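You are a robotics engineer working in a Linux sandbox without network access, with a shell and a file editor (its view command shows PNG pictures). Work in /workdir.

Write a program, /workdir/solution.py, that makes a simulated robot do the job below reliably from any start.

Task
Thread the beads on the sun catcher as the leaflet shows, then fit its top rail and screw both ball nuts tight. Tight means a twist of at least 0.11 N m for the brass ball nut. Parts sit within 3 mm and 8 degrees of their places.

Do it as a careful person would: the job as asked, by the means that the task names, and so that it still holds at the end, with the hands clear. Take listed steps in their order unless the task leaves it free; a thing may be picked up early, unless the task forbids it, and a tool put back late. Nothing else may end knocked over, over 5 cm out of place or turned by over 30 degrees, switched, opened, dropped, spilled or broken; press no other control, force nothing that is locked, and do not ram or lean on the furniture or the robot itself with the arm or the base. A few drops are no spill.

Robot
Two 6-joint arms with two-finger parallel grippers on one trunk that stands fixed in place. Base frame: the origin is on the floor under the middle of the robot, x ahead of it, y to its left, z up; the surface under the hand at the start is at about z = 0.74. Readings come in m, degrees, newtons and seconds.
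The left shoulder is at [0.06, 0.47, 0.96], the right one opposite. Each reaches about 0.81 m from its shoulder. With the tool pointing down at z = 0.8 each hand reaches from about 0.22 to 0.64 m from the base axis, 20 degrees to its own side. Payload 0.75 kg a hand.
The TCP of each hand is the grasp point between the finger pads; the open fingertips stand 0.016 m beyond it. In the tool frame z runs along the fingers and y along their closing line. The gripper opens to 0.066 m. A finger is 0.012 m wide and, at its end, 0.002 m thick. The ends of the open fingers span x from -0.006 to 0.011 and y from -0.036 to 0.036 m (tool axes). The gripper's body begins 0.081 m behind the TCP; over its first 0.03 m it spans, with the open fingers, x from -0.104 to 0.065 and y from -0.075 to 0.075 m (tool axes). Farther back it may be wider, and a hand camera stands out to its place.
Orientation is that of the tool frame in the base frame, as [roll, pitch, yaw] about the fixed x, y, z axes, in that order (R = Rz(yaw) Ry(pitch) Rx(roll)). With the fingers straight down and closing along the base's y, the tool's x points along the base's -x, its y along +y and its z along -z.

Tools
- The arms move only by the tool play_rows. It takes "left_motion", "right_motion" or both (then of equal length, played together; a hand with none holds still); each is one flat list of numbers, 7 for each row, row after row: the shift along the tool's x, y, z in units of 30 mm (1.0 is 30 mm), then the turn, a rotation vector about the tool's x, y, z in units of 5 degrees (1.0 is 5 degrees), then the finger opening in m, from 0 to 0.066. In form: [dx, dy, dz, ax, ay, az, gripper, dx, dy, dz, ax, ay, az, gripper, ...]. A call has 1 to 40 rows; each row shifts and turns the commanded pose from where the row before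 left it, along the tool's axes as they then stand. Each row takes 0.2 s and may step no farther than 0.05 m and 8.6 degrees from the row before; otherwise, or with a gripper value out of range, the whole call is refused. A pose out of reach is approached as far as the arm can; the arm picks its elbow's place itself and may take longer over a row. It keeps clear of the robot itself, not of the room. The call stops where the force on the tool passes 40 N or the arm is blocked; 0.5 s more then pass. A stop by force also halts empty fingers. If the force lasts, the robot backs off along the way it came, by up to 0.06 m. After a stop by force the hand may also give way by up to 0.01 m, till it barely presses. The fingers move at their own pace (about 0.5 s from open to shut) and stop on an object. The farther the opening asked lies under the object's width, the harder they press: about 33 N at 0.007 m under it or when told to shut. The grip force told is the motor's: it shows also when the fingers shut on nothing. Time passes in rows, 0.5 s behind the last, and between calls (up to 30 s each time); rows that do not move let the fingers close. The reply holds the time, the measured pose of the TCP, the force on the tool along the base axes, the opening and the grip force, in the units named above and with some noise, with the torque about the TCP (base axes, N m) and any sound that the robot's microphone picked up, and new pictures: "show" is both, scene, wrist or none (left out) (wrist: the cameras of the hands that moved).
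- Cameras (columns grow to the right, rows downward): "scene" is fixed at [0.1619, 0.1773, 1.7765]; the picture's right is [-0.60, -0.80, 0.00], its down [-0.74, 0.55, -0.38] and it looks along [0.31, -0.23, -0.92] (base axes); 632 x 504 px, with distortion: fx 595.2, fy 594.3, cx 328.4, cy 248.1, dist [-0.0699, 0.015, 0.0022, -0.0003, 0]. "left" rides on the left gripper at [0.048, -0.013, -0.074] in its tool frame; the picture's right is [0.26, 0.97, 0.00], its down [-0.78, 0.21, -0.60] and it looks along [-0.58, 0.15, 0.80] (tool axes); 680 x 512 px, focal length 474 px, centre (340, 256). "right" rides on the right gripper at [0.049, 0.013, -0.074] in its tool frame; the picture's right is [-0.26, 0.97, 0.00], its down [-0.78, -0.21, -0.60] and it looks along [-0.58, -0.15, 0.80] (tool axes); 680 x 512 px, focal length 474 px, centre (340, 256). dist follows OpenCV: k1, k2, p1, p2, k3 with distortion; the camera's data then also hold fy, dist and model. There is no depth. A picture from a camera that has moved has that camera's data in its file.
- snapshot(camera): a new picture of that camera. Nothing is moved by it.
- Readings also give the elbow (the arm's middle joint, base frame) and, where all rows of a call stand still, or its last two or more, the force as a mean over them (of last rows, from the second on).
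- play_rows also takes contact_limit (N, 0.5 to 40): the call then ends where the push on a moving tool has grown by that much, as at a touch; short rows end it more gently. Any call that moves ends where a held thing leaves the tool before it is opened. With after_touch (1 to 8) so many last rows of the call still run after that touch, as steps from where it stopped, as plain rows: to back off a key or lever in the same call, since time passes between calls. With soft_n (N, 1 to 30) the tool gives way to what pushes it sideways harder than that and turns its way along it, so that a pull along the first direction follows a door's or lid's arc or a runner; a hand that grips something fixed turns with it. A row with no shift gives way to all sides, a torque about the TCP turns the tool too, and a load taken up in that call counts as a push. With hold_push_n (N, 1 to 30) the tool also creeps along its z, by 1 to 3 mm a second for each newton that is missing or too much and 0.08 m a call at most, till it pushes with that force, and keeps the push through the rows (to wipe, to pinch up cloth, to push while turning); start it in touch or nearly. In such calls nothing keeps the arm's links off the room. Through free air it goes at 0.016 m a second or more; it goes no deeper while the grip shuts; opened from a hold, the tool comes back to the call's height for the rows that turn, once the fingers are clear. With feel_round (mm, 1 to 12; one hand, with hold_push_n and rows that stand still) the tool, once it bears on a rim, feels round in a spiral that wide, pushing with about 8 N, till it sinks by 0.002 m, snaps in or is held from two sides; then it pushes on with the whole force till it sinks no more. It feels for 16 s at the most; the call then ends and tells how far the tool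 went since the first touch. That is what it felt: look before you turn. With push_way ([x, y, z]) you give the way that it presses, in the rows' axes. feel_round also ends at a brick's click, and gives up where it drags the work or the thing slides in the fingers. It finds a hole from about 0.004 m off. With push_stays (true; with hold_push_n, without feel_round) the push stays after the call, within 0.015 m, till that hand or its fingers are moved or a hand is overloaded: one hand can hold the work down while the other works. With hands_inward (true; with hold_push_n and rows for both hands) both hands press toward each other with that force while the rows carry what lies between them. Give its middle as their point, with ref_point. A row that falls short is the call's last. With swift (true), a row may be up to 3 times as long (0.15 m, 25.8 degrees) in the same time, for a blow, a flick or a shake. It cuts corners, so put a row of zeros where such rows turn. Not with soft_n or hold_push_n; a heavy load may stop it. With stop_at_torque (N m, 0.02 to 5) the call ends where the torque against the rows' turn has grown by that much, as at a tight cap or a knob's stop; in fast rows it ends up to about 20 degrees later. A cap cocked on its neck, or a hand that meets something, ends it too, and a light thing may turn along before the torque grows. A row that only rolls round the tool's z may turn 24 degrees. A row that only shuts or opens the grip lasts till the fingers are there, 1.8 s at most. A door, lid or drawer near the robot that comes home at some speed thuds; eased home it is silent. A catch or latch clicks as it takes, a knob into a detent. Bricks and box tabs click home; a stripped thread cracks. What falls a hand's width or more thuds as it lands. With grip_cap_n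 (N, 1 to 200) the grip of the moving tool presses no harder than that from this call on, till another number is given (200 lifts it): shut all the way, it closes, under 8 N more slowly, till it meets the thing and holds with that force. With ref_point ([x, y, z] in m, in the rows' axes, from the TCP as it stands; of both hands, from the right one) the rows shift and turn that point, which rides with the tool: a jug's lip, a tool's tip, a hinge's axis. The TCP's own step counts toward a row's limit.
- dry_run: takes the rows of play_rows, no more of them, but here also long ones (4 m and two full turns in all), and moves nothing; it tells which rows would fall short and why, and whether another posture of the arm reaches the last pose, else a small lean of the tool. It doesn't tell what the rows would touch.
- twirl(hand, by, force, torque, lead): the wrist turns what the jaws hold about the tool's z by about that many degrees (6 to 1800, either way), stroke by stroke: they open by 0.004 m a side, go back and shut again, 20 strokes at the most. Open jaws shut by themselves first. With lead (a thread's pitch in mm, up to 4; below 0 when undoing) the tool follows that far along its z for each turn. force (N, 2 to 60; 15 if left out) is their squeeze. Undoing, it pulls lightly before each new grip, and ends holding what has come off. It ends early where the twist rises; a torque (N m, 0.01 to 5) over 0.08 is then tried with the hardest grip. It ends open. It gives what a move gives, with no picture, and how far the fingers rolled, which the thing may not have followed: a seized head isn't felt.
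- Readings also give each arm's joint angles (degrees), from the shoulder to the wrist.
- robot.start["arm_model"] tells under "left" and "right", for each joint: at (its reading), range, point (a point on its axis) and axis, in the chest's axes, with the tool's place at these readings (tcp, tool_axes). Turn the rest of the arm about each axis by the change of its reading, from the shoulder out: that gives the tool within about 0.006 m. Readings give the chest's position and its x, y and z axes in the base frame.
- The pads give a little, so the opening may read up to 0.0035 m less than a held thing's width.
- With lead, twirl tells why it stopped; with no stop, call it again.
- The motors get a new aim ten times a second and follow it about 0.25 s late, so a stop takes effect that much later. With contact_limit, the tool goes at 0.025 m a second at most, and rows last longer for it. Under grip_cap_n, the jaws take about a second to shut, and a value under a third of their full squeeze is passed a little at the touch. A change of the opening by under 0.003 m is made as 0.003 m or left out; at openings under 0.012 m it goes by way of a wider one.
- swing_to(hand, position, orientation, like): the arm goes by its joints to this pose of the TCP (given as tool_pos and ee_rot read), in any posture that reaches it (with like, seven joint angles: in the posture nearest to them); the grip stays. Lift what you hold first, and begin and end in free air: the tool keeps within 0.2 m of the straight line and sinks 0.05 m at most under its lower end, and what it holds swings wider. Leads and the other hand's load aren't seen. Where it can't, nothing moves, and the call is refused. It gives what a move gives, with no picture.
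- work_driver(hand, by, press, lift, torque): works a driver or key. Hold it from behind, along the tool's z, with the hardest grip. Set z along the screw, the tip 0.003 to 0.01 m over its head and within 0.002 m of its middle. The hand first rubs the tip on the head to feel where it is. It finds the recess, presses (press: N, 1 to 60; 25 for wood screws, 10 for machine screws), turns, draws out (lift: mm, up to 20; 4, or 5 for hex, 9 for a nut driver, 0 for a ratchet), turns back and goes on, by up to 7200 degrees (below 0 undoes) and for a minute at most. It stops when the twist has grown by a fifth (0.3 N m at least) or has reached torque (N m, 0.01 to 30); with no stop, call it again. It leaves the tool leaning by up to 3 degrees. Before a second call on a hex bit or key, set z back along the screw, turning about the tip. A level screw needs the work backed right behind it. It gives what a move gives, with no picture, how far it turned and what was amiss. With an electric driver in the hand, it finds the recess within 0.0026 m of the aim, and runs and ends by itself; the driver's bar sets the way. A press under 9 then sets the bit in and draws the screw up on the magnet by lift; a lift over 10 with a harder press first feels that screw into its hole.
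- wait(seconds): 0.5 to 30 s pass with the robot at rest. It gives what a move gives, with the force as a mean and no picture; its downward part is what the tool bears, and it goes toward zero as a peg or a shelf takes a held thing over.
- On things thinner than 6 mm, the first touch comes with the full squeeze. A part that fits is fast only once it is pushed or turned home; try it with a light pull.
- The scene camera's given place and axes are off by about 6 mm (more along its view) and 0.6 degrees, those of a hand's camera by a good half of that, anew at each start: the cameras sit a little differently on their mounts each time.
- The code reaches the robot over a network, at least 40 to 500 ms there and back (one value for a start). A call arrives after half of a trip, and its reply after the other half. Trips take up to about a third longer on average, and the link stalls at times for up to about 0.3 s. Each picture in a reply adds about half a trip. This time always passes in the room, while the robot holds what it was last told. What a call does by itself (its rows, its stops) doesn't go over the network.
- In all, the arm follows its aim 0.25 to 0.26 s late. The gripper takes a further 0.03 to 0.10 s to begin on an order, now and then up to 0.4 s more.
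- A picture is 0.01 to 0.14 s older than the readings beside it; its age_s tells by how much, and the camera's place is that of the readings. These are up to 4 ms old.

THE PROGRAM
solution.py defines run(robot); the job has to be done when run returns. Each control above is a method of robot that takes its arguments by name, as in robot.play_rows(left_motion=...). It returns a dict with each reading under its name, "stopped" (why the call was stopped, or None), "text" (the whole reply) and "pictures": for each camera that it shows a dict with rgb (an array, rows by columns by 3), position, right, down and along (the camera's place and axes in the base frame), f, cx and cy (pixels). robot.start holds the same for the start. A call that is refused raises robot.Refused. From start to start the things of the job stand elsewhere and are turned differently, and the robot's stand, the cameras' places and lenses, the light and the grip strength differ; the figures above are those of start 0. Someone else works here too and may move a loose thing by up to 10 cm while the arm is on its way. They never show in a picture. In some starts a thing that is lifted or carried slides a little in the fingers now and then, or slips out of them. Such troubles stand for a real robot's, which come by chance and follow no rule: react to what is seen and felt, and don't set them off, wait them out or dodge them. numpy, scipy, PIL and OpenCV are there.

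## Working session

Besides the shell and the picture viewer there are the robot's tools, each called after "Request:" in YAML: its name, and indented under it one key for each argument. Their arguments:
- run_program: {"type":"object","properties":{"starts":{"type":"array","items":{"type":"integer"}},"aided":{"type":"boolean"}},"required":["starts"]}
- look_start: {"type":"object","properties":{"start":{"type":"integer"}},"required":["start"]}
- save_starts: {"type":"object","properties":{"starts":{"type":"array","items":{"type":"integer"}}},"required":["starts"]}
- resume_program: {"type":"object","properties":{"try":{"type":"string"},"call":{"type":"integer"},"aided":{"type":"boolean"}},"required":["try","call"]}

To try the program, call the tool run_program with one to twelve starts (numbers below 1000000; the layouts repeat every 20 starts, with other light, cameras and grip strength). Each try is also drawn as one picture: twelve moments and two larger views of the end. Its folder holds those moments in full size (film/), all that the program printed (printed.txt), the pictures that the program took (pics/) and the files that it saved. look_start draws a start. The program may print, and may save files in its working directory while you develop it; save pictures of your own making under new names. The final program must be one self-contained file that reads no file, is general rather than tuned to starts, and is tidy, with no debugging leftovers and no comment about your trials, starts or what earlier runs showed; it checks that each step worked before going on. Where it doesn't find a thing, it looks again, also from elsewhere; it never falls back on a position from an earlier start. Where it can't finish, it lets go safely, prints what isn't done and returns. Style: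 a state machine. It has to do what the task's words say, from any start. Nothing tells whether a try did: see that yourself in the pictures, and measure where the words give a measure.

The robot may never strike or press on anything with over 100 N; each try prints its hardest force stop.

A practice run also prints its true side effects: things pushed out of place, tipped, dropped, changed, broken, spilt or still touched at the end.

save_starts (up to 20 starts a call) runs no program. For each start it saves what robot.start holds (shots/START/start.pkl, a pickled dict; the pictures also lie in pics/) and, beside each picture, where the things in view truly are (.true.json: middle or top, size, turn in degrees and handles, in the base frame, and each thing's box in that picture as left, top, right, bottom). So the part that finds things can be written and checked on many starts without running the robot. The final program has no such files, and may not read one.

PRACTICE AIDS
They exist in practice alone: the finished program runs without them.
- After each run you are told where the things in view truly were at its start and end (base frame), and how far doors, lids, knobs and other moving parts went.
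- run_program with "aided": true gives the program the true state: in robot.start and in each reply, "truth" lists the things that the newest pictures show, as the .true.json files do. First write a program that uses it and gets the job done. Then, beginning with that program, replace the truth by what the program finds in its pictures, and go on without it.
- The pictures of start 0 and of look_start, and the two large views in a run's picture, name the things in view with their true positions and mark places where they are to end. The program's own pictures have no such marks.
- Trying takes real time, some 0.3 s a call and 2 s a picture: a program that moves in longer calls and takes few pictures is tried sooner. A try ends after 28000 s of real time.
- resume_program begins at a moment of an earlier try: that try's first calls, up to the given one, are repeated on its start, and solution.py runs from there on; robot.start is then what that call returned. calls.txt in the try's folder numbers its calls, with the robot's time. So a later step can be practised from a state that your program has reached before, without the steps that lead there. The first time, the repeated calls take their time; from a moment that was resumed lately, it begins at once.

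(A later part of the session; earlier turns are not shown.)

View /workdir/tmp/a.png

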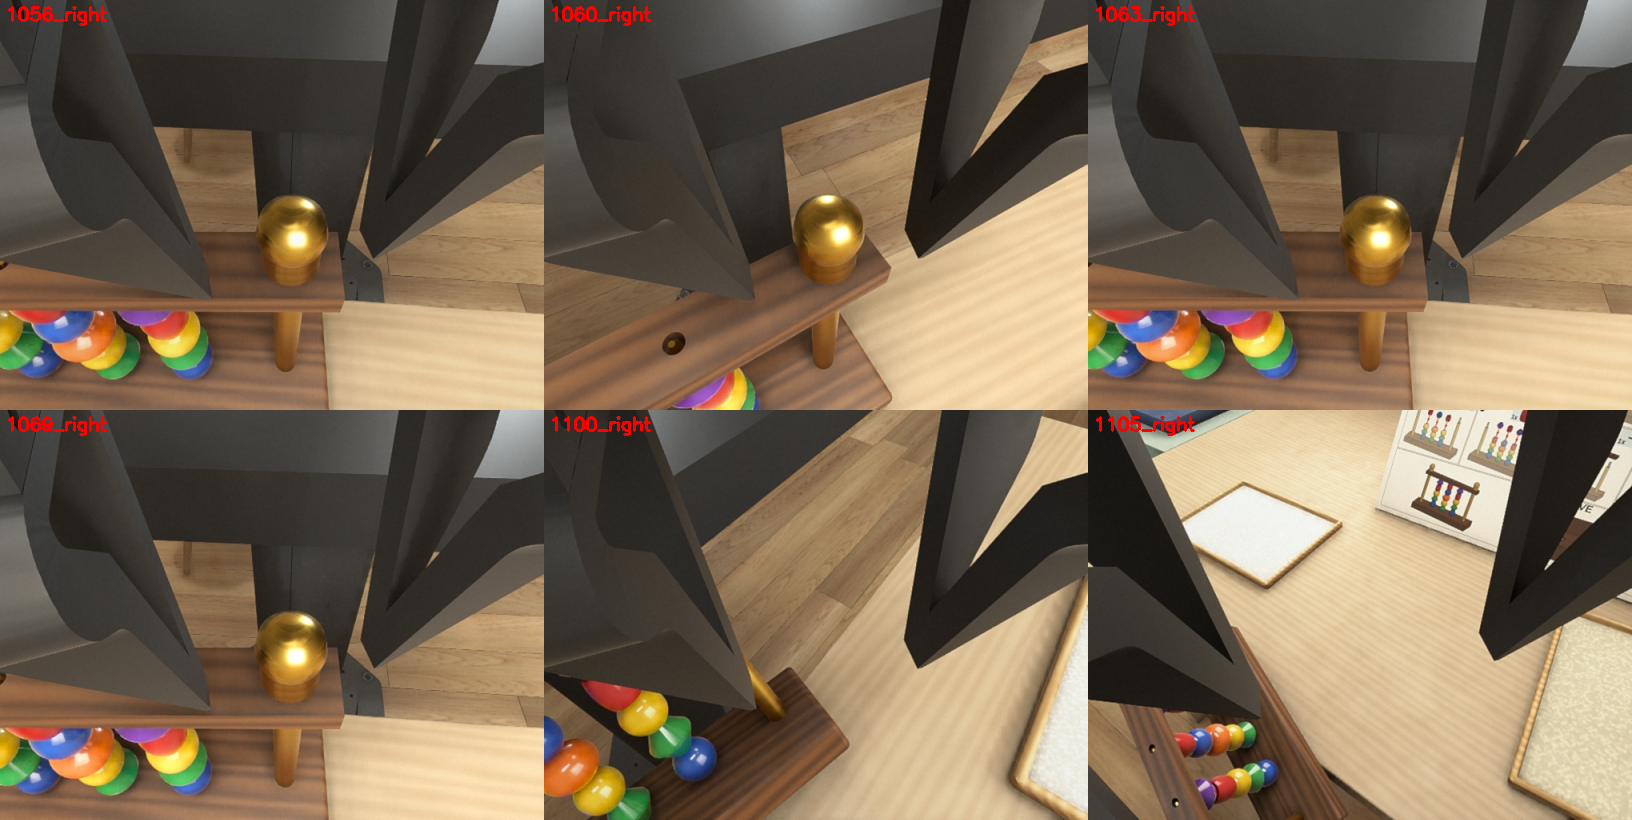

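```bash
cd /workdir && ls && wc -l src/* && cat src/i_job.py
```

```text
base.py
build.py
cal0.py
e1.py
e2.py
e3.py
e4.py
e5.py
e6.py
e7.py
e8.py
e9.py
ed.py
err.py
err2.py
fing.py
geo.py
hv.py
lib.py
mont.py
mv.py
ns.sh
pics
prof.py
runs
shots
solution.py
src
start0
t1.py
t10.py
t11.py
t12.py
t13.py
t14.py
t15.py
t16.py
t17.py
t18.py
t19.py
t2.py
t20.py
t21.py
t22.py
t23.py
t24.py
t25.py
t26.py
t27.py
t28.py
t29.py
t3.py
t30.py
t31.py
t32.py
t33.py
t34.py
t35.py
t36.py
t4.py
t5.py
t6.py
t7.py
t8.py
t9.py
tips.py
tmp
vis0.py
   169 src/a_geometry.py
   105 src/b_shapes.py
   225 src/c_vision.py
   377 src/d_arm.py
    70 src/dev.py
   134 src/e_parts.py
   176 src/f_room.py
   302 src/g_plans.py
   378 src/h_worker.py
   405 src/i_job.py
  2341 total


# --------------------------------------------------------------------- job

TIGHT = 0.11  # The least twist of a tight nut, in N m.
TORQUE_NOISE = 0.07  # A single reading of the torque may be this much too high.
STROKE = 145  # The wrist rolls this far to either side.
FEED = 0.7 * MM  # One stroke takes a nut down by this much.
CLEAR = 0.046  # With this opening the fingers roll round a nut without touching it.


class Job(Worker):
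    """The state machine. Each state is a method that returns the next state."""

    PATIENCE = 10  # So many setbacks in a row, and the job is given up.

    def __init__(self, robot):
        super().__init__(robot)
        self.todo = [list(stage) for stage in STAGES]
        self.step = self.part = self.grip = self.nut_pose = None
        self.calibrated = self.unchecked = self.seated = False
        self.setbacks = self.surveys = self.carries = self.strokes = self.tightenings = 0
        self.drags, self.tried = [], []

    def work(self):
        state = self.calibrate
        state = getattr(self, self.__dict__.pop("resumed", "calibrate"))  # DEV
        while state:
            if self.setbacks >= self.PATIENCE and state != self.report:
                state = self.finish if self.setbacks < self.PATIENCE + 3 else self.report
            note("state", state.__name__, checkpoint(self, state))  # DEV
            try:
                state = state()
            except (Trouble, ValueError) as trouble:
                note("TROUBLE", str(trouble))  # DEV
                print(f"Setback: {trouble}.")
                self.setbacks += 1
                state = self.recover

    def calibrate(self):
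        finger_views, frame_views = [], []
        self.calibration.reset()
        for arm in self.arms[::-1]:
            self.arm = arm
            finger_views += self.search_fingers()
        for arm in self.arms:
            self.use(arm)
            frame_views.append(self.search_frame(moved=not frame_views))
            frame_views += self.circle_frame(((35, 5, 0.27), (40, 30, 0.25), (0, 35, 0.36), (-40, 30, 0.25),
                                              (-35, 5, 0.27), (0, -10, 0.36), (0, 15, 0.22)))
        if min(sum(view.arm is arm for view in frame_views) for arm in self.arms) < 5:
            raise Trouble("too few pictures show the frame")
        self.calibration.refine(finger_views, frame_views)
        self.calibrated = True
        note("calibrated", len(frame_views), self.calibration.place, self.left.errors, self.right.errors)  # DEV
        return self.survey

    def survey(self):
        """Looks over the whole table, each time from other sides."""
        views, twist = [], (0, 30, -30)[self.surveys % 3]
        self.surveys += 1
        for arm in sorted(self.arms, key=lambda arm: arm is not self.arm):
            self.use(arm)
            views += [self.look_at(np.array([x, y, TABLE]), twist, tilt, 0.34) for x, y, tilt in SURVEY[arm.side]]
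        self.room.survey(views, 0.3 if self.setbacks < 3 else 0.2)
        note("surveyed", len(self.room.loose), [str(p) for p in self.room.loose if p.kind in ("nut", "rail")])  # DEV
        return self.search if self.lost else self.place_frame

    @property
    def lost(self):
        """The kinds of parts of which fewer lie about than are still needed."""
        needed = Counter(step.kind for stage in self.todo for step in stage if step.kind != "twist")
        return needed - Counter(part.kind for part in self.room.loose)

    def search(self):
        """Looks from all sides for lost parts that have fallen onto the frame's base or beside it."""
        views = []
        for arm in sorted(self.arms, key=lambda arm: arm is not self.arm):
            self.use(arm)
            views += self.circle_frame(((0, 15, 0.24), (60, 0, 0.24), (0, -30, 0.24), (-60, 0, 0.24)))
        if views:
            self.room.search_base(views, self.lost)
        note("searched", len(views), self.lost, [(str(p), p.pose.p) for p in self.room.loose if length(p.pose.p - self.room.frame.p) < 0.15])  # DEV
        return self.place_frame

    def place_frame(self):
        """Brings the frame to where both arms can work on it."""
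        if not self.room.portable or self.carries > 4:
            return self.choose
        frame = self.room.frame
        now = self.planner.reach_cost(frame.p, heading(frame.R[:, 0]))[0] + self.planner.crowding(frame)
        if now < (140 if self.room.mounted else 40):
            return self.choose
        cost, carry = self.planner.frame_place()
        note("frame plan", now, cost, carry and (carry.arm.side, carry.grip[:3], carry.goal.p, heading(carry.goal.R[:, 0]), carry.lift))  # DEV
        if cost + 20 > now or not carry:
            return self.choose
        self.carries += 1
        self.use(carry.arm)
        for part in self.room.loose:
            part.pose = self.room.carried(part, carry.goal)
        self.carry_frame(carry.goal, carry.grip, carry.lift)
        for arm in sorted(self.arms, key=lambda arm: arm is not self.arm):
            self.use(arm)
            self.search_frame(moved=arm is carry.arm)
            self.circle_frame(((35, 25, 0.25), (-35, 25, 0.25)))
            note("frame now", self.calibration.place)  # DEV
        return self.choose if self.room.frame.is_near(carry.goal, 0.015, 10) else self.place_frame

    def choose(self):
        """Picks a step of the stage that is due, and the part and the arm for it."""
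        self.todo = [stage for stage in self.todo if stage]
        if not self.todo:
            return self.finish
        if self.todo[0][0].kind == "twist":
            self.step = self.todo[0][-1]
            self.part = next(part for part in self.room.mounted
                             if part.kind == "nut" and part.pose.p[0] * self.step.x > 0)
            self.use(self.right)
            self.nut_pose, self.strokes, self.seated = self.room.frame @ self.part.pose, 0, False
            return self.reach_nut
        options = [(10 * (arm is not self.arm) + 300 * length(part.pose.p - arm.home.p)
                    + 150 * sum(side == arm.side and length(point - part.pose.p) < 0.015 for side, point in self.tried),
                    (step, part, arm))
                   for step in self.todo[0] for part in self.room.loose if part.kind == step.kind
                   for arm in ([self.right] if part.kind in ("nut", "rail") else self.arms)]
        if not options:
            raise Trouble(f"no {self.todo[0][0].kind} part is to be seen")
        _, (self.step, self.part, arm) = cheapest(options, lambda option: self.planner.handling(*option[::-1]))
        note("chosen", self.step, arm.side, self.part.pose.p)  # DEV
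        self.tried.append((arm.side, self.part.pose.p))
        self.use(arm)
        return self.fetch

    def fetch(self):
        """Looks at the part, and takes it if it stands so that it can be mounted."""
        arm, part = self.arm, self.part
        _, grips = self.planner.mounting(arm, part, self.step)
        for _ in range(2):
            self.inspect(part, grips[0] if grips else self.planner.any_grip(arm, part)[1])
            _, grips = self.planner.mounting(arm, part, self.step)
            note("mounting", _, grips and [grip[:3] for grip in grips])  # DEV
            if not grips or not part.stands:
                return self.regrasp
            if self.faces(part, grips[0]):
                break
        with self.trying(grips[0].at(part.pose.p)):
            self.take(part, grips[0])
        self.grip, self.unchecked = grips[1], True
        return {"rail": self.fit_rail, "nut": self.start_nut}.get(part.kind, self.thread)

    def regrasp(self):
        """Stands a lying part up, or moves a part to where it is easier to get at."""
        arm, part, planner = self.arm, self.part, self.planner
        self.setbacks += 0.4

        def next_move(part):
            return planner.mounting(arm, part, self.step) if part.stands else planner.standing_up(arm, part)

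        move = None if part.stands else planner.standing_up(arm, part)[1]
        move = move or planner.moving(arm, part, next_move)[1]
        note("regrasp", move and (move.grip[:3], move.spot, heading(-move.axes[:, 0]), angle_between(-move.axes[:, 2], UP)))  # DEV
        if not move:
            raise Trouble(f"the {part} can't be got at")
        with self.trying(move.grip.at(part.pose.p)):
            self.take(part, move.grip)
            self.put_down(move.spot, move.axes)
        return self.fetch

    def thread(self):
        """Puts the held bead over its rod's tip and lets it slide down."""
        with self.trying(self.grip.at(self.room.frame.out([self.step.x * MM, 0, ROD_TOP * MM]))):
            Insertion(self, self.step.x, self.grip.axes).slip_on(10)
        self.let_go(11 * MM)
        self.arm.shift(UP * 0.03, step=0.015)
        return self.check

    def fit_rail(self):
        """Lowers the held rail over both studs, down to the posts' shoulders."""
        arm, rail, sighting = self.arm, self.held, Sighting(self.room)
        way_round = turn_z(180 * ((self.grip.axes @ rail.pose.R[:, 0]) @ sighting.pose.R[:, 0] < 0))

        def tool_over(gap):
            return sighting.pose @ Pose(UP * (STUD_TOP + gap + RAIL[2] / 2) * MM, way_round) @ rail.pose.inverse()

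        def ends():
            return sighting.pose.into((arm.tool @ rail.pose).out([[x * MM, 0, -RAIL[2] / 2 * MM] for x in POSTS])) / MM

        for attempt in range(4):
            for x in POSTS:
                aside = sighting.pose.R[:, 0] * 0.8 * x * MM - tool_over(0).R[:, 1] * 0.03
                self.travel(arm.reachable(tool_over(48).shifted(aside)), rest=3, show="wrist")
                if not self.sight(sighting, 1.5 * (attempt > 0 and x < 0)):
                    raise Trouble("the frame isn't where it was")
            arm.go(tool_over(48), tool_over(24), rest=0)
            for _ in range(10):
                arm.hover(tool_over(4).p, 0.6 * MM)
                self.watch_held()
                misses = length(abs(ends()[:, :2]) - [POSTS[1], 0])
                note("over", ends().ravel(), misses)  # DEV
                if misses.max() < 1.0 and np.ptp(ends()[:, 2]) < 4:
                    break
                arm.shift(UP * 0.015)
                arm.twist(arm.tool.step_to(tool_over(0))[:3])
                arm.offsets = []
            arm.sink(tool_over(SHOULDER - STUD_TOP - 1).p[2], 4 * MM, 6.0)
            self.watch_held(2.0)
            note("down", ends().ravel(), arm.read("contact_force"))  # DEV
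            if ends()[:, 2].max() < SHOULDER + 6:
                self.let_go(13 * MM)
                arm.shift(UP * 0.04, step=0.012)
                return self.check
            arm.shift(UP * 0.04, step=0.008)
        raise Trouble("the rail doesn't go on")

    def start_nut(self):
        """Sets the held nut on its stud and gives it a first turn."""
        arm, insertion = self.arm, Insertion(self, self.step.x, self.grip.axes)
        insertion.slip_on(4)
        arm.roll(STROKE - arm.rolled, 12)
        note("started", insertion.miss(), arm.read("contact_force"))  # DEV
        arm.shift(UP * 4 * MM)
        self.let_go(13 * MM)
        arm.shift(UP * 0.04, step=0.012)
        return self.check

    def follow_nut(self, view):
        """Finds the nut on its stud, which the frame may have been dragged along with. Its height is reckoned."""
        nut, covariance = self.part, spread(0.7, (2, 2, 0.1))
        prior = upright([*self.nut_pose.p[:2], TABLE + nut.pose.p[2]])
        fit, _ = nut.fit(view, prior, covariance)
        if support(fit, least=40) < 0.6:
            shifts = level_grid((-12, 13), (-12, 13), 0.0, 4).reshape(-1, 3) * MM
            fit, _ = nut.best_fit(view, [prior.shifted(shift) for shift in shifts], covariance)
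        note("nut", (fit.pose.p - self.room.frame.out([self.step.x * MM, 0, self.step.z * MM])) / MM, "in tool", view.tool.into(fit.pose.p) / MM, fit.found, fit.expected, pose=fit.pose, kind="nut")  # DEV
        if support(fit, least=40) < 0.4:
            raise Trouble("the nut isn't to be seen on its stud")
        self.nut_pose = upright(fit.pose.p)

    def lower_nut(self, by):
        """Notes that the nut has gone down its stud, at most to the rail."""
        self.part.pose = upright([self.step.x * MM, 0, max(self.part.pose.p[2] - by, self.step.z * MM)])

    def reach_nut(self):
        """Brings the open hand down around a started nut."""
        arm = self.arm
        grip = Grip(arm.bearing(self.nut_pose.p) + STROKE - 100, 0, CLEAR, TURN_HOLD)
        self.travel(arm.reachable(grip.at(self.nut_pose.p + UP * 0.045)), grip=CLEAR, rest=2, show="wrist")
        self.follow_nut(arm.look())
        arm.go(grip.at(self.nut_pose.p + UP * 0.04), rest=0)
        arm.hover(grip.at(self.nut_pose.p + UP * 0.022).p, 1.5 * MM)
        arm.sink(grip.at(self.nut_pose.p + UP * 5 * MM).p[2])
        return self.wind_back

    def wind_back(self):
        """Rolls the open hand back around the nut until it comes to rest centred on it.

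        Rolling shakes the joints loose, so the hand settles where the command has it; that is what gets corrected.
        """
        arm = self.arm
        self.strokes += 1
        if self.strokes > 23:
            raise Trouble("the nut doesn't get tight")
        arm.set_grip(CLEAR, rest=4, show="wrist")
        self.follow_nut(arm.look())
        if length((arm.tool.out(TURN_HOLD) - self.nut_pose.p)[:2]) > 7 * MM:
            arm.shift(UP * 0.04, step=0.012)
            return self.reach_nut
        hold = COLLAR_HOLD + [0, 0, 4 * MM] if self.seated else TURN_HOLD
        for attempt in range(12):
            if arm.rolled < 60 - STROKE:
                arm.roll(100 - STROKE - arm.rolled)
            arm.roll(-STROKE - arm.rolled, show="wrist")
            self.follow_nut(arm.look())
            miss = arm.tool.into(self.nut_pose.p) - hold
            centred = np.all(abs(miss) < np.array([1.4, 1.8, 2.0]) * (1 + attempt / 12) * MM)
            if length(miss) > 0.7 * MM and not (centred and self.seated):
                arm.shift(arm.tool.R @ miss * 0.7)
            if centred:
                return self.tighten if self.seated else self.run_down
        raise Trouble("the hand doesn't get centred on the nut")

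    @property
    def twist(self):
        """The twist on the nut: the torque that is read, less the wrist's own drag."""
        return self.arm.torque - max(np.median(self.drags or [0.06]), 0.04)

    def run_down(self):
        """Turns the nut by one stroke of the wrist, slowly where it may meet the rail."""
        arm = self.arm
        near = self.part.pose.p[2] < (self.step.z + 2.2) * MM
        self.seated = self.strokes % 12 == 0
        arm.set_grip(0.0, rest=6, grip_cap_n=200)
        for _ in range(4):
            stopped = arm.roll(60, 5.1 if near else 12.1, stop_at_torque=0.08)
            note("stroke", stopped and stopped[:60], arm.rolled, arm.read("moment"), arm.load, arm.opening)  # DEV
            if stopped or self.twist > 0.08:
                self.seated = near
                self.lower_nut(3 * MM if near else 1.5 * MM)
                break
            self.lower_nut(FEED / 4)
            self.drags.append(arm.torque)
        return self.wind_back

    def tighten(self):
        """Takes the seated nut by its collar and turns it bit by bit until the twist is well over the least.

        The fingers slip round the collar until they bear on its flats. They go down to it without
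        rolling, since an open fingertip that low would catch on the rail.
        """
        arm, twists, start = self.arm, [], self.arm.command.p
        arm.set_grip(0.02, rest=4)
        arm.sink(self.nut_pose.p[2] + COLLAR_HOLD[2], 2 * MM)
        note("collar", arm.tool.into(self.nut_pose.p) / MM, arm.load, (arm.command.p - start) / MM)  # DEV
        arm.set_grip(0.0, rest=6, grip_cap_n=200)
        openings = []  # DEV
        enough, most = max(1.7 - 0.1 * self.tightenings, 1.3) * TIGHT, 0.0
        while len(twists) < 24 and most < 1.85 * TIGHT:
            arm.roll(2.5)
            twists.append(self.twist)
            openings.append(arm.opening / MM)  # DEV
            most = max(most, sum(twists[-3:]) / 3, twists[-1] - TORQUE_NOISE)
            if most >= enough and twists[-1] < most - 0.04:
                break
        note("tight" if most >= enough else "not tight", most, np.median(self.drags), np.array(twists), arm.load, arm.read("grasp_force"), np.array(openings).round(1))  # DEV
        arm.set_grip(0.03, rest=4)
        if most < enough:
            self.seated = most > 0.07
            self.tightenings += self.seated
            arm.shift(start - arm.command.p + UP * 0.012, -UP * 0.012, step=0.008)
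            return self.wind_back
        print(f"The nut at {self.step.x} mm took a twist of {most:.2f} N m.")
        self.unchecked = True
        arm.shift(UP * 0.04, step=0.012)
        return self.check

    def in_place(self):
        """Looks, if need be from several sides, whether the part of the step sits in its place."""
        step, room = self.step, self.room
        part, pose = Part(step.kind.replace("twist", "nut"), None), upright([step.x * MM, 0, step.z * MM])
        self.calibration.loosen_frame(*((5, 3) if step.kind == "twist" else (1.5, 0.7)))
        for twist in (0, 45, -45):
            view = self.look_at(room.frame.out([step.x * MM / 2, 0, (step.z + 70) * MM / 2]), twist, 10, 0.24)
            if not self.calibration.see_frame(view, (16, 10, 6, 4, 2.5, 2.5), 30):
                note("check: no frame")  # DEV
                if not self.calibration.find_frame(view, moved=True):
                    continue
            fit, _ = part.fit(view, room.frame @ pose, spread(1.5, (0.7, 0.7, 1.5)), (6, 4, 2.5, 2.5))
            note("check", self.calibration.place, (room.frame @ pose).step_to(fit.pose), fit.found, fit.expected, "absent:", part.fit(view, room.frame @ pose.shifted(UP * 0.02), spread(1.5, (0.7, 0.7, 1.5)), (6, 4, 2.5, 2.5))[0].found, pose=fit.pose, kind=part.kind)  # DEV
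            too_high = (fit.pose.p[2] - TABLE) / MM - step.z
            if support(fit, least=25) > 0.45 and abs(too_high) < (2 if step.kind == "twist" else 3):
                return True
        return False

    def tick_off(self):
        self.room.mount(self.part, self.step)
        self.todo[0].remove(self.step)
        self.setbacks, self.tightenings, self.unchecked = 0, 0, False
        self.tried, self.left.snags, self.right.snags = [], [], []

    def check(self):
        """Makes sure of a step before the next one is begun."""
        if not self.in_place():
            raise Trouble(f"the {self.part} isn't in its place")
        self.tick_off()
        return self.choose

    def free_hand(self):
        """Puts a held part back where it came from, or else lets go of whatever is between the fingers."""
        arm = self.arm
        if self.held and arm.opening > self.held.width - 7 * MM:
            arm.shift(UP * 0.03, step=0.01)
            self.put_down(*self.origin)
            self.unchecked = False
        else:
            self.let_go(max(0.012, 0.03 - arm.opening))
            arm.shift(UP * 0.03, step=0.01)

    def recover(self):
        """Frees the hand, finds the frame anew, and sees whether the last step has worked after all."""
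        self.free_hand()
        self.park()
        self.arm.swing_to(self.arm.home)
        if not self.calibrated:
            return self.calibrate
        self.search_frame(moved=True)
        self.circle_frame(((35, 25, 0.25), (-35, 25, 0.25)))
        if self.unchecked and self.in_place():
            self.tick_off()
        self.unchecked = False
        return self.survey

    def finish(self):
        """Takes the hands away."""
        self.free_hand()
        self.park()
        return self.report

    def report(self):
        missing = [f"{step.kind} at {step.x} mm" for stage in self.todo for step in stage]
        print("Not done: " + ", ".join(missing) if missing else "The sun catcher is assembled.")


def run(robot):
    Job(robot).work()
```

```bash
cd /workdir && cat src/g_plans.py src/f_room.py
```

```text
# ------------------------------------------------------------------- plans

PAD = np.array([3.6, 0, 10]) * MM  # The middle of the finger pads, in the tool's axes.
TIPS = np.array([3.6, 0, 12.5]) * MM  # A shallow hold, which keeps the fingers over a tray's rim.
NUT_HOLD = np.array([0.6, 0, 8.5]) * MM  # A nut is held close to the tool's axis.
TURN_HOLD = np.array([0.0, 0, 8.5]) * MM  # Turned right on that axis, it doesn't drag the frame along.
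COLLAR_HOLD = np.array([2.8, 0, 5.0]) * MM  # With the fingertips on its collar's flats, a nut takes most twist.
PLUMB = -26  # At this tilt the camera looks straight down on what the pads hold.
AWAY = upright([0, 0, 0])  # A place where the frame is in nobody's way.


class Grip(namedtuple("Grip", "azimuth tilt opening hold", defaults=(PAD,))):
    """A way to hold a thing: the tool's direction, the opening before it shuts, and the held point in its axes."""

    @property
    def axes(self):
        return pointing(self.azimuth, self.tilt)

    def at(self, point):
        return Pose(point - self.axes @ self.hold, self.axes)


def cheapest(options, extra=lambda option: 0.0):
    """The best of some (cost, option) pairs, where an extra cost is slow to reckon; (inf, None) if none will do."""
    best = np.inf, None
    for cost, option in sorted(options, key=lambda pair: pair[0]):
        if cost >= best[0]:
            break
        cost += extra(option)
        if cost < best[0]:
            best = cost, option
    return best


def strain(arm, poses, opening, balls):
    """A cost for a stretched arm and for little room around the hand; infinite where it won't do."""
    ease = gap = np.inf
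    for pose in poses:
        ease = min(ease, arm.ease(pose))
        if ease < 2:
            return np.inf
    for pose in poses:
        gap = min(gap, clearance(pose, opening, balls))
        if gap < 0.5 * MM:
            return np.inf
    return 3 * max(0, 5 - gap / MM) ** 2 + max(0, 8 - ease) ** 2 + max(0, 62 - arm.joints_for(poses[0])[2]) / 2


def grip_strain(arm, grip, point, balls):
    """The strain of coming to a point with a grip, and of leaving upward."""
    pose = grip.at(point)
    back = arm.behind(pose)
    way = [pose, back, arm.above(back), arm.above(pose), arm.reachable(pose.shifted(UP * 0.04)),
           arm.reachable(back.shifted(UP * 0.04))]
    snags = [snag for snag in arm.snags if length(snag.p - pose.p) < 0.03]
    alike = sum(60 * pose.is_near(snag, 0.03, 17) + 25 * (abs(pose.R[:, 1] @ snag.R[:, 1]) > 0.93) for snag in snags)
    return strain(arm, way, grip.opening, balls) + alike


def best_grip(arm, point, width, tilt, balls, hold=PAD, azimuths=None):
    """The best grip at one tilt for a thing of this width, from any side or from the given ones."""
    bearing = arm.bearing(point)
    azimuths = bearing + np.arange(-160, 161, 10) if azimuths is None else azimuths
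    grips = [(abs(wrap(azimuth - bearing)) / 15 + cost, Grip(azimuth, tilt, width + spare * MM, hold))
             for azimuth in azimuths for spare, cost in ((14, 0), (9, 12), (6, 40))]

    def effort(grip):
        cost = grip_strain(arm, grip, point, balls)
        closing = (clearance(grip.at(point), opening, balls) for opening in np.linspace(grip.opening, width, 4)[1:])
        return cost if cost < np.inf and min(closing) > 0 else np.inf

    return cheapest(grips, effort)


def frame_path(start, goal):
    """Poses from one place of the frame to another; it begins to turn once it is under way."""
    yaw = heading(start.R[:, 0])
    change = wrap(heading(goal.R[:, 0]) - yaw)
    count = int(max(length(goal.p - start.p) / 0.03, abs(change) / 10)) + 2
    return [upright(start.p + (goal.p - start.p) * share, yaw + change * max(0, (share - 0.25) / 0.75))
            for share in np.arange(1, count + 1) / count]


def base_gap(middles, yaw, balls):
    """How far the frame's base stays from some balls, seen from above, for one or more places."""
    offsets = (balls[:, :3] - np.reshape(middles, (-1, 1, 3))) @ turn_z(yaw)
    return np.min(length(np.maximum(abs(offsets[..., :2]) - np.array(BASE[:2]) * MM / 2, 0)) - balls[:, 3], axis=1)


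Move = namedtuple("Move", "grip spot axes")
Carry = namedtuple("Carry", "arm grip goal lift")


class Planner:
    """Chooses grips and places. Each method returns (cost, choice), or (inf, None)."""

    def __init__(self, room, arms):
        self.room, self.arms = room, arms
        self.left, self.right = arms

    def handling(self, arm, part, step):
        """The cost of using an arm and a part for a step, also where the part would first have to be moved."""
        cost = self.mounting(arm, part, step)[0]
        if cost < np.inf:
            return np.clip(cost - 30, 0, 300)
        beyond = length((part.pose.p - arm.linkage.shoulder)[:2]) > 0.68
        return 300 + min(self.any_grip(arm, part)[0], 300) + 1000 * beyond

    def any_grip(self, arm, part, balls=None, tilts=(20, 30, 10, 0, 40, -15, 48, -28, 62)):
        """Some grip by which an arm can look at a part and take it."""
        balls = self.room.balls(part) if balls is None else balls
        for rank, tilt in enumerate(tilts):
            cost, grip = best_grip(arm, part.pose.p, part.width, tilt, balls)
            if grip:
                return cost + 5 * rank, grip
        return np.inf, None

    def threading(self, arm, bead, x):
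        """The grips, at one tilt, to take a standing bead and to bring it to the rod at x.

        The camera is unsure of a bead's distance, which does no harm where it looks straight down the hole.
        """
        tip = self.room.frame.out([x * MM, 0, ROD_TOP * MM])
        at_bead, at_rod = self.room.balls(bead), self.room.balls(rods=[rod for rod in RODS if rod != x])
        options = []
        for tilt in sorted(range(-40, 41, 5), key=lambda tilt: abs(tilt - PLUMB)):
            if 1.5 * abs(tilt - PLUMB) > cheapest(options)[0]:
                break
            cost, over_rod = best_grip(arm, tip + UP * 5 * MM, bead.width, tilt, at_rod)
            if over_rod:
                more, grip = best_grip(arm, bead.pose.p, bead.width, tilt, at_bead)
                options.append((cost + more + 1.5 * abs(tilt - PLUMB), (grip, over_rod)))
        return cheapest(options)

    def railing(self, arm, rail):
        """The grips, at one tilt, to take the rail by its middle and to bring it over the frame."""
        frame, balls, options = self.room.frame, self.room.balls(rail), []
        for tilt in (0, 10, -10, 20, -20):
            (cost, grip), (more, over_frame) = (
                best_grip(arm, point, rail.width, tilt, near, TIPS, heading(pose.R[:, 0]) + np.array([0, 180]))
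                for point, pose, near in ((rail.pose.p, rail.pose, balls),
                                          (frame.out([0, 0, STUD_TOP * MM]), frame, self.room.balls(rail, rods=()))))
            options.append((cost + more + abs(tilt), (grip, over_frame)))
        return cheapest(options)

    def screwing(self, arm, nut, x):
        """Upright grips with the nut on the tool's axis, so that rolling the tool turns it."""
        hold, top = NUT_HOLD, self.room.frame.out([x * MM, 0, (STUD_TOP + NUT / 2) * MM])
        cost, grip = best_grip(arm, nut.pose.p, nut.width, 0, self.room.balls(nut), hold)
        wound_back = arm.bearing(top) + np.array([140, 110, 80])
        more, over_stud = best_grip(arm, top, nut.width, 0, self.room.balls(nut), hold, wound_back)
        return cheapest([(cost + more, (grip, over_stud))])

    def mounting(self, arm, part, step):
        """The grips to take a standing part and to bring it to its place."""
        if part.kind == "rail":
            return self.railing(arm, part)
        return (self.screwing if part.kind == "nut" else self.threading)(arm, part, step.x)

    def setting_down(self, arm, part, tilt, rise, azimuths=None):
        """A free spot, and tool axes at a tilt, to set a part down whose middle ends rise above the floor."""
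        balls = self.room.balls(part)
        options = []
        for rank, spot in enumerate(self.room.free_spots(arm, part)[:60]):
            if rank > cheapest(options)[0]:
                break
            point = np.r_[spot[:2], self.room.floor(spot) + rise]
            cost, grip = best_grip(arm, point, part.width, tilt, balls, azimuths=azimuths)
            options += [(cost + rank, (point, grip.axes))] if grip else []
        return cheapest(options)

    def standing_up(self, arm, part):
        """Takes a lying part at one tilt and sets it down at another, so that it stands.

        A nut that is upside down is laid on its side.
        """
        balls, rise = self.room.balls(part), part.points[:, 2].max()
        places = {}

        def place(tilt):
            if tilt not in places:
                places[tilt] = self.setting_down(arm, part, tilt, rise)
            return places[tilt]

        options = []
        for axis in (part.pose.axis, -part.pose.axis)[:1 if part.kind == "nut" else 2]:
            lean, asides = angle_between(axis, UP), (0, -8, 8)
            if part.kind == "nut" and lean > 135:
                lean, asides = 60, range(0, 360, 20)
            for first in (-32, -25, -15, 0, 15, 30, 40, 48):
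                for sense in (1, -1):
                    last = int(np.clip(5 * round((first + sense * lean) / 5), -32, 50))
                    left = abs(lean - abs(last - first))
                    if left < 23:
                        cost = left + 3 * max(left - 17, 0) + max(abs(first - 9), abs(last - 9)) / 4
                        options.append((cost, (first, last, heading(axis * sense) + np.array(asides))))
        best = np.inf, None
        for cost, (first, last, azimuths) in sorted(options, key=lambda pair: pair[0]):
            for rank, azimuth in enumerate(azimuths):
                more, grip = best_grip(arm, part.pose.p, part.width, first, balls, azimuths=[azimuth])
                total = cost + more + 15 * (rank > 0)
                if total < best[0] and total + place(last)[0] < best[0]:
                    best = total + place(last)[0], Move(grip, *place(last)[1])
        return best

    def moving(self, arm, part, handy):
        """Takes a part as it lies and sets it down, turned about the upright, where handy(part) costs least."""
        balls, pose = self.room.balls(part), part.pose
        lengthwise, ways = heading(pose.R[:, 0 if part.kind == "rail" else 2]), []
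        for azimuth in lengthwise + np.arange(0, 360, 15):
            width = part.width_across(azimuth)
            askew = 0 if part.stands else 40 * abs(np.sin(np.radians(azimuth - lengthwise)))
            ways += [(askew + abs(tilt - 10) / 4 + cost, (width, tilt, balls, hold, [azimuth]))
                     for tilt in range(-28, 63, 5) for hold, cost in ((PAD, 0), (TIPS, 30)) if width < 0.04]
        _, way = cheapest(ways, lambda way: best_grip(arm, pose.p, *way)[0])
        if not way:
            return np.inf, None
        grip, options = best_grip(arm, pose.p, *way)[1], []
        for spot in self.room.free_spots(arm, part)[:400 if part.kind == "rail" else 40:4]:
            for azimuth in arm.bearing(spot) + np.arange(-150, 151, 30):
                turned = grip._replace(azimuth=azimuth, tilt=min(grip.tilt, 45))
                there = part.resting(spot, turned.axes @ grip.axes.T @ pose.R, self.room.floor(spot))
                fits = np.min(cdist(there.out(part.balls[:, :3]), balls[:, :3]) - balls[:, 3]) > 12 * MM
                if fits and grip_strain(arm, turned, there.p, balls) < 30:
                    part.pose = there
                    options.append((handy(part)[0], Move(grip, there.p, turned.axes)))
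                    part.pose = pose
            if cheapest(options)[0] < 60:
                break
        return cheapest(options)

    def reach_cost(self, middles, yaw):
        """How badly the arms have to stretch to work on the frame at some places."""
        def farthest(arm, xs):
            spots = np.reshape(middles, (-1, 1, 3)) + np.outer(xs, turn_z(yaw)[:, 0]) * MM
            return length((spots - arm.linkage.shoulder)[..., :2]).max(axis=1) / MM

        posts, rods = farthest(self.right, POSTS), farthest(self.left, RODS)
        cost = np.maximum(posts - 505, 0) ** 2 / 40 + np.maximum(rods - 640, 0) ** 2 / 50
        return np.where((posts < 562) & (rods < 700), cost, np.inf)

    def crowding(self, frame):
        """How much harder the loose parts are to take with the frame at a place than without it."""
        def effort(part, pose, frame):
            arms, balls = [self.right] if part.kind == "nut" else self.arms, self.room.balls(part, frame)
            return min(150, *(self.any_grip(arm, Part(part.kind, pose), balls)[0] / 3 for arm in arms))

        parts = [(part, self.room.carried(part, frame)) for part in self.room.loose if part.kind != "rail"]
        return sum(effort(part, pose, frame) - effort(part, part.pose, AWAY)
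                   for part, pose in parts if length(pose.p - frame.p) < 0.2)

    def carrying(self, goal):
        """The arm, grip and lift to carry the frame to a goal."""
        start, others = self.room.frame, self.room.balls(frame=AWAY)
        path = frame_path(start, goal)
        low, high = others[abs(others[:, 2] - TABLE) < 0.045], others[others[:, 2] > TABLE + 0.03]
        gaps = [min(base_gap(pose.p, heading(pose.R[:, 0]), balls)[0] for pose in path) for balls in (low, high)]
        if gaps[1] < 8 * MM:
            return np.inf, None
        lift = 0.016 if gaps[0] > 8 * MM else 0.042
        point, balls = start.p + UP * ROD_HOLD * MM, self.room.balls(rods=(RODS[0], RODS[2]))
        change = wrap(heading(goal.R[:, 0]) - heading(start.R[:, 0]))

        def effort(choice):
            arm, grip = choice
            way = [(pose @ start.inverse() @ grip.at(point)).shifted(UP * (lift + 0.035)) for pose in path]
            return grip_strain(arm, grip, point, balls) + strain(arm, way, 0.0, others)

        choices = [(abs(tilt - 20) / 3 + max(abs(twist), abs(end)) / 5,
                    (arm, Grip(arm.bearing(point) + twist, tilt, 0.022)))
                   for arm in self.arms for tilt in range(0, 46, 5) for twist in range(-100, 101, 10)
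                   for end in [wrap(arm.bearing(point) + twist + change - arm.bearing(goal.p))]]
        cost, choice = cheapest(choices, effort)
        return (cost + 20 * (lift > 0.02), Carry(*choice, goal, lift)) if choice else (np.inf, None)

    def frame_place(self):
        """A way to carry the frame to a free place where both arms can work on it."""
        start, others = self.room.frame, self.room.balls(frame=AWAY)
        others = others[(abs(others[:, 2] - TABLE) < 0.04) & (abs(others[:, 1] + 0.06) < 0.3)]
        grid = level_grid((0.26, 0.5), (-0.2, 0.06), TABLE, 5 * MM).reshape(-1, 3)
        places = []
        for change in range(-110, 111, 5):
            yaw = heading(start.R[:, 0]) + change
            margins = grid[:, 0] - abs(turn_z(yaw)[0, :2]) @ BASE[:2] * MM / 2 - self.room.near_edge
            usable = (self.reach_cost(grid, yaw) < np.inf) & (margins > 5 * MM)
            middles, margins = grid[usable], margins[usable]
            gaps = base_gap(middles, yaw, others)
            costs = (self.reach_cost(middles, yaw) + np.maximum(30 - gaps / MM, 0) ** 2 / 8 + abs(change) / 6
                     + np.maximum(35 - margins / MM, 0) ** 2 / 25 + 60 * length(middles - start.p))
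            places += [(cost, middle, yaw) for cost, middle, gap in zip(costs, middles, gaps) if gap > 10 * MM]
        tried, best = [], (np.inf, None)
        for cost, middle, yaw in sorted(places, key=lambda place: place[0]):
            if len(tried) == 60 or cost >= best[0]:
                break
            if all(length(middle - other) / 0.02 + abs(yaw - turned) / 20 > 1 for other, turned in tried):
                tried.append((middle, yaw))
                more, carry = self.carrying(upright(middle, yaw))
                if cost + more < best[0]:
                    best = cheapest([best, (cost + more + self.crowding(carry.goal), carry)])
        return best


# -------------------------------------------------------------------- room

def hand_pieces(opening):
    """The fingers, their knuckles, the camera and the gripper's body as convex pieces in the tool's axes."""
    knuckles = [slab((36, 44, 36), -64, 0) + [2 * MM, side * (opening / 2 + 26 * MM), 0] for side in (1, -1)]
    camera = slab((26, 60, 26), -80, 0) + [52 * MM, 0, 0]
    body = slab((169, 150, 150), -156, 0) - [19.5 * MM, 0, 0]
    return [finger.points for finger in finger_shape(opening, -50)] + knuckles + [camera, body]


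@lru_cache(maxsize=None)
def hand_faces(opening):
    """The hand's corners and its pieces' face planes, with the room that the bulky pieces should keep."""
    hulls = [ConvexHull(piece) for piece in hand_pieces(opening)]
    extra = [0, 0, 4 * MM, 4 * MM, 4 * MM, 6 * MM]
    corners = [np.c_[hull.points[hull.vertices], [room] * len(hull.vertices)] for hull, room in zip(hulls, extra)]
    faces = [np.unique(hull.equations.round(6), axis=0) - [0, 0, 0, room] for hull, room in zip(hulls, extra)]
    return np.vstack(corners), faces


def clearance(tool, opening, balls):
    """How far a hand stays from some balls; its fingertips may come close to the table."""
    corners, pieces = hand_faces(round(opening, 3))
    local = tool.into(balls[:, :3])
    near = np.all((local > corners[:, :3].min(axis=0) - 0.04) & (local < corners[:, :3].max(axis=0) + 0.04), axis=1)
    local, radii = local[near], balls[near, 3]
    gaps = [np.min(np.max(local @ faces[:, :3].T + faces[:, 3], axis=1) - radii, initial=1.0) for faces in pieces]
    bulky = corners[corners[:, 3] > 0]
    return min(*gaps, np.min(tool.out(bulky[:, :3])[:, 2] - bulky[:, 3]) - FELT)


def painted_parts(plan, least):
    """The beads and nuts in a plan, as patches of their paints with at least this density."""
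    paints, parts = list(Plan.PAINTS), []
    density = np.array([plan.density(paint) for paint in paints])
    while density.max() > least:
        k, i, j = np.unravel_index(np.argmax(density), density.shape)
        away = length(plan.grid - plan.grid[i, j])
        kind = paints[k]
        if kind == "gold":
            kind = "nut" if np.median(plan.hue[plan.painted(kind) & (away < 10 * MM)]) < 41 else "yellow"
        parts.append(Part(kind, upright(plan.grid[i, j])))
        density[:, away < 17 * MM] = 0
        density[k, away < 20 * MM] = 0
    return parts


class Room:
    """What is known of the things on the table."""

    TRAYS = ((0.168, 0.22), (0.24, 0.24))
    LEAFLET = (0.42, 0.32, 67)
    STAND = ((0.14, 0.82), (0.172, 0.82), (0.172, 0.785))  # x and z just inside the robot's own stand

    def __init__(self, calibration):
        self.calibration = calibration
        self.loose, self.mounted = [], []
        self.trays, self.leaflet, self.near_edge, self.fixtures = [], None, None, None

    @property
    def frame(self):
        return self.calibration.frame

    @property
    def portable(self):
        """Whether the top of the middle rod is still free to carry the frame by."""
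        return not any(part.pose.p[0] == 0 and part.pose.p[2] > (ROD_HOLD - BEAD) * MM for part in self.mounted)

    def mount(self, part, step):
        """Notes a part as sitting on the frame, in whose axes its pose is then told."""
        part.pose = upright([step.x * MM, 0, step.z * MM])
        self.mounted = [other for other in self.mounted if other is not part] + [part]
        self.calibration.shape = self.frame_shape(self.mounted)

    @staticmethod
    def frame_shape(parts):
        studs = FRAME[-2:]
        if any(part.kind == "rail" for part in parts):
            bare = [x for x in POSTS if not any(part.kind == "nut" and part.pose.p[0] * x > 0 for part in parts)]
            studs = [stud_shape(x, RAIL_TOP, "light")._replace(mark=True) for x in bare]
        return FRAME[:-2] + studs + [part.cover for part in parts]

    def floor(self, point):
        """The height of what lies under a point: the frame's base, a tray's felt or the table."""
        tops = [(self.frame, np.array(BASE[:2]) * MM, TABLE + BASE[2] * MM)] + [(*tray, FELT) for tray in self.trays]
        return max([z for pose, size, z in tops if np.all(2 * abs(pose.into(point)[:2]) < size)], default=TABLE)

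    def carried(self, part, frame):
        """Where a loose part would be with the frame at another place: on its base, it rides along."""
        return frame @ self.frame.inverse() @ part.pose if part.pose.p[2] > TABLE + BASE[2] * MM else part.pose

    def balls(self, without=None, frame=None, rods=RODS):
        """Everything on the table but one part, as balls."""
        frame = frame or self.frame
        mounted = [placed(part.balls, frame @ part.pose) for part in self.mounted if part is not without]
        loose = [placed(part.balls, self.carried(part, frame)) for part in self.loose if part is not without]
        return np.vstack([self.fixtures, placed(frame_balls(rods), frame), *mounted, *loose])

    def free_spots(self, arm, part):
        """Places for a part, on the table or in a tray, with room around them; the handiest for this arm first."""
        spots = level_grid((self.near_edge + 0.06, 0.6), (-0.5, 0.4), TABLE + 15 * MM, 0.015).reshape(-1, 3)
        balls = self.balls(part)
        room = np.min(cdist(spots, balls[:, :3]) - balls[:, 3], axis=1)
        reach = length((spots - arm.linkage.shoulder)[:, :2])
        cost = length(spots - part.pose.p) + 2 * abs(reach - 0.4) - 4 * np.minimum(room, 0.05)
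        return [spots[k] for k in np.argsort(cost) if room[k] > 0.028 and 0.27 < reach[k] < 0.54]

    def hide_frame(self, view, base=True):
        for solid in self.calibration.shape[0 if base else 1:]:
            view.block(self.frame.out(solid.points), 4)

    def hide_leaflet(self, view):
        width, height, slope = self.LEAFLET
        top = height * np.array([np.cos(np.radians(slope)), 0, np.sin(np.radians(slope))])
        view.block(self.leaflet.out([np.add(corner, [0, side * width / 2, 0])
                                     for corner in ([0, 0, 0], top, [0.2, 0, 0]) for side in (1, -1)]))

    def find_fixtures(self, views):
        """Finds both trays, the leaflet and the table's near edge; changes nothing unless they all show."""
        plan = Plan(views, TABLE + 6 * MM)
        pale = (plan.g > 1.035 * plan.r) & (plan.g > 0.6)
        y = plan.grid[..., 1] - self.frame.p[1]
        trays = [(tray, size) for size, side in zip(self.TRAYS, (1, -1))
                 for tray in plan.boxes(pale & (y * side > 0), np.subtract(size, 0.02), np.r_[-15:16, 75:106], 20 * MM)]
        printed = (plan.b > 1.1 * plan.r) | plan.walnut
        behind = plan.grid[..., 0] > max([tray.p[0] + size[0] / 2 for tray, size in trays], default=0) - 0.04
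        width, height, slope = self.LEAFLET
        strips = plan.boxes(printed & behind, (0.05, width), np.r_[-16:17], 30 * MM)
        if len(trays) < 2 or not strips:
            return
        bright = plan.share(plan.g > 0.7)[:, abs(y[0]) < 0.35].sum(axis=1)
        rows = plan.grid[:, 0, 0]
        off_table = (bright < 0.5 * plan.seen[:, abs(y[0]) < 0.35].sum(axis=1) + 10) & (rows < self.frame.p[0])
        self.near_edge = np.max(rows[off_table], initial=rows[0])
        self.trays, self.leaflet = trays, Pose(strips[0].out([-0.025, 0, -6 * MM]), strips[0].R)
        sticks = [([x, -0.6, z], [x, 0.6, z], 0.025) for x, z in self.STAND]
        for tray, size in trays:
            corner = np.r_[size, 0] / 2 - [4 * MM, 4 * MM, MM]
            corners = tray.out(corner * [[1, 1, 1], [1, -1, 1], [-1, -1, 1], [-1, 1, 1]])
            sticks += [(a, b, 5 * MM) for a, b in zip(corners, np.roll(corners, 1, axis=0))]
        for up in np.arange(0, height, 12 * MM):
            middle = turn_y(-slope) @ [up, 0, -10 * MM]
            sticks.append((*self.leaflet.out([middle + [0, side * width / 2, 0] for side in (1, -1)]), 14 * MM))
        self.fixtures = np.vstack([balls_along(*stick) for stick in sticks])

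    def survey(self, views, least=0.3):
        """Replaces what is known of the loose parts wherever these views show the table."""
        for view in views:
            self.hide_frame(view)
        self.find_fixtures(views)
        if not self.trays:
            raise Trouble("the trays or the leaflet aren't to be seen")
        for view in views:
            self.hide_leaflet(view)
        plan = Plan(views, TABLE + 13 * MM, x_range=(self.near_edge, 0.78))
        found = painted_parts(plan, least)
        if not any(part.kind == "rail" for part in self.mounted):
            flat, on_edge = (plan.boxes(plan.walnut, (RAIL[0] * MM, width * MM), np.arange(-90, 90, 2), 10 * MM)
                             for width in RAIL[1:])
            found += [Part("rail", pose) for pose in flat or on_edge]
        shown = plan.grid[plan.seen]
        self.loose = found + [part for part in self.loose if length(shown - part.pose.p).min() > 12 * MM]

    def search_base(self, views, kinds):
        """Adds the parts of some kinds that lie on the frame's base or close beside it."""
        x, y = self.frame.p[:2]
        for on_base in (True, False):
            for view in views:
                self.hide_frame(view, not on_base)
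            height = TABLE + (11 + BASE[2] * on_base) * MM
            plan = Plan(views, height, x_range=(x - 0.15, x + 0.15), y_range=(y - 0.15, y + 0.15))
            self.loose += [part for part in painted_parts(plan, 0.25)
                           if part.kind in kinds and (self.floor(part.pose.p) > FELT) == on_base
                           and all(length((part.pose.p - other.pose.p)[:2]) > 18 * MM for other in self.loose)]
```

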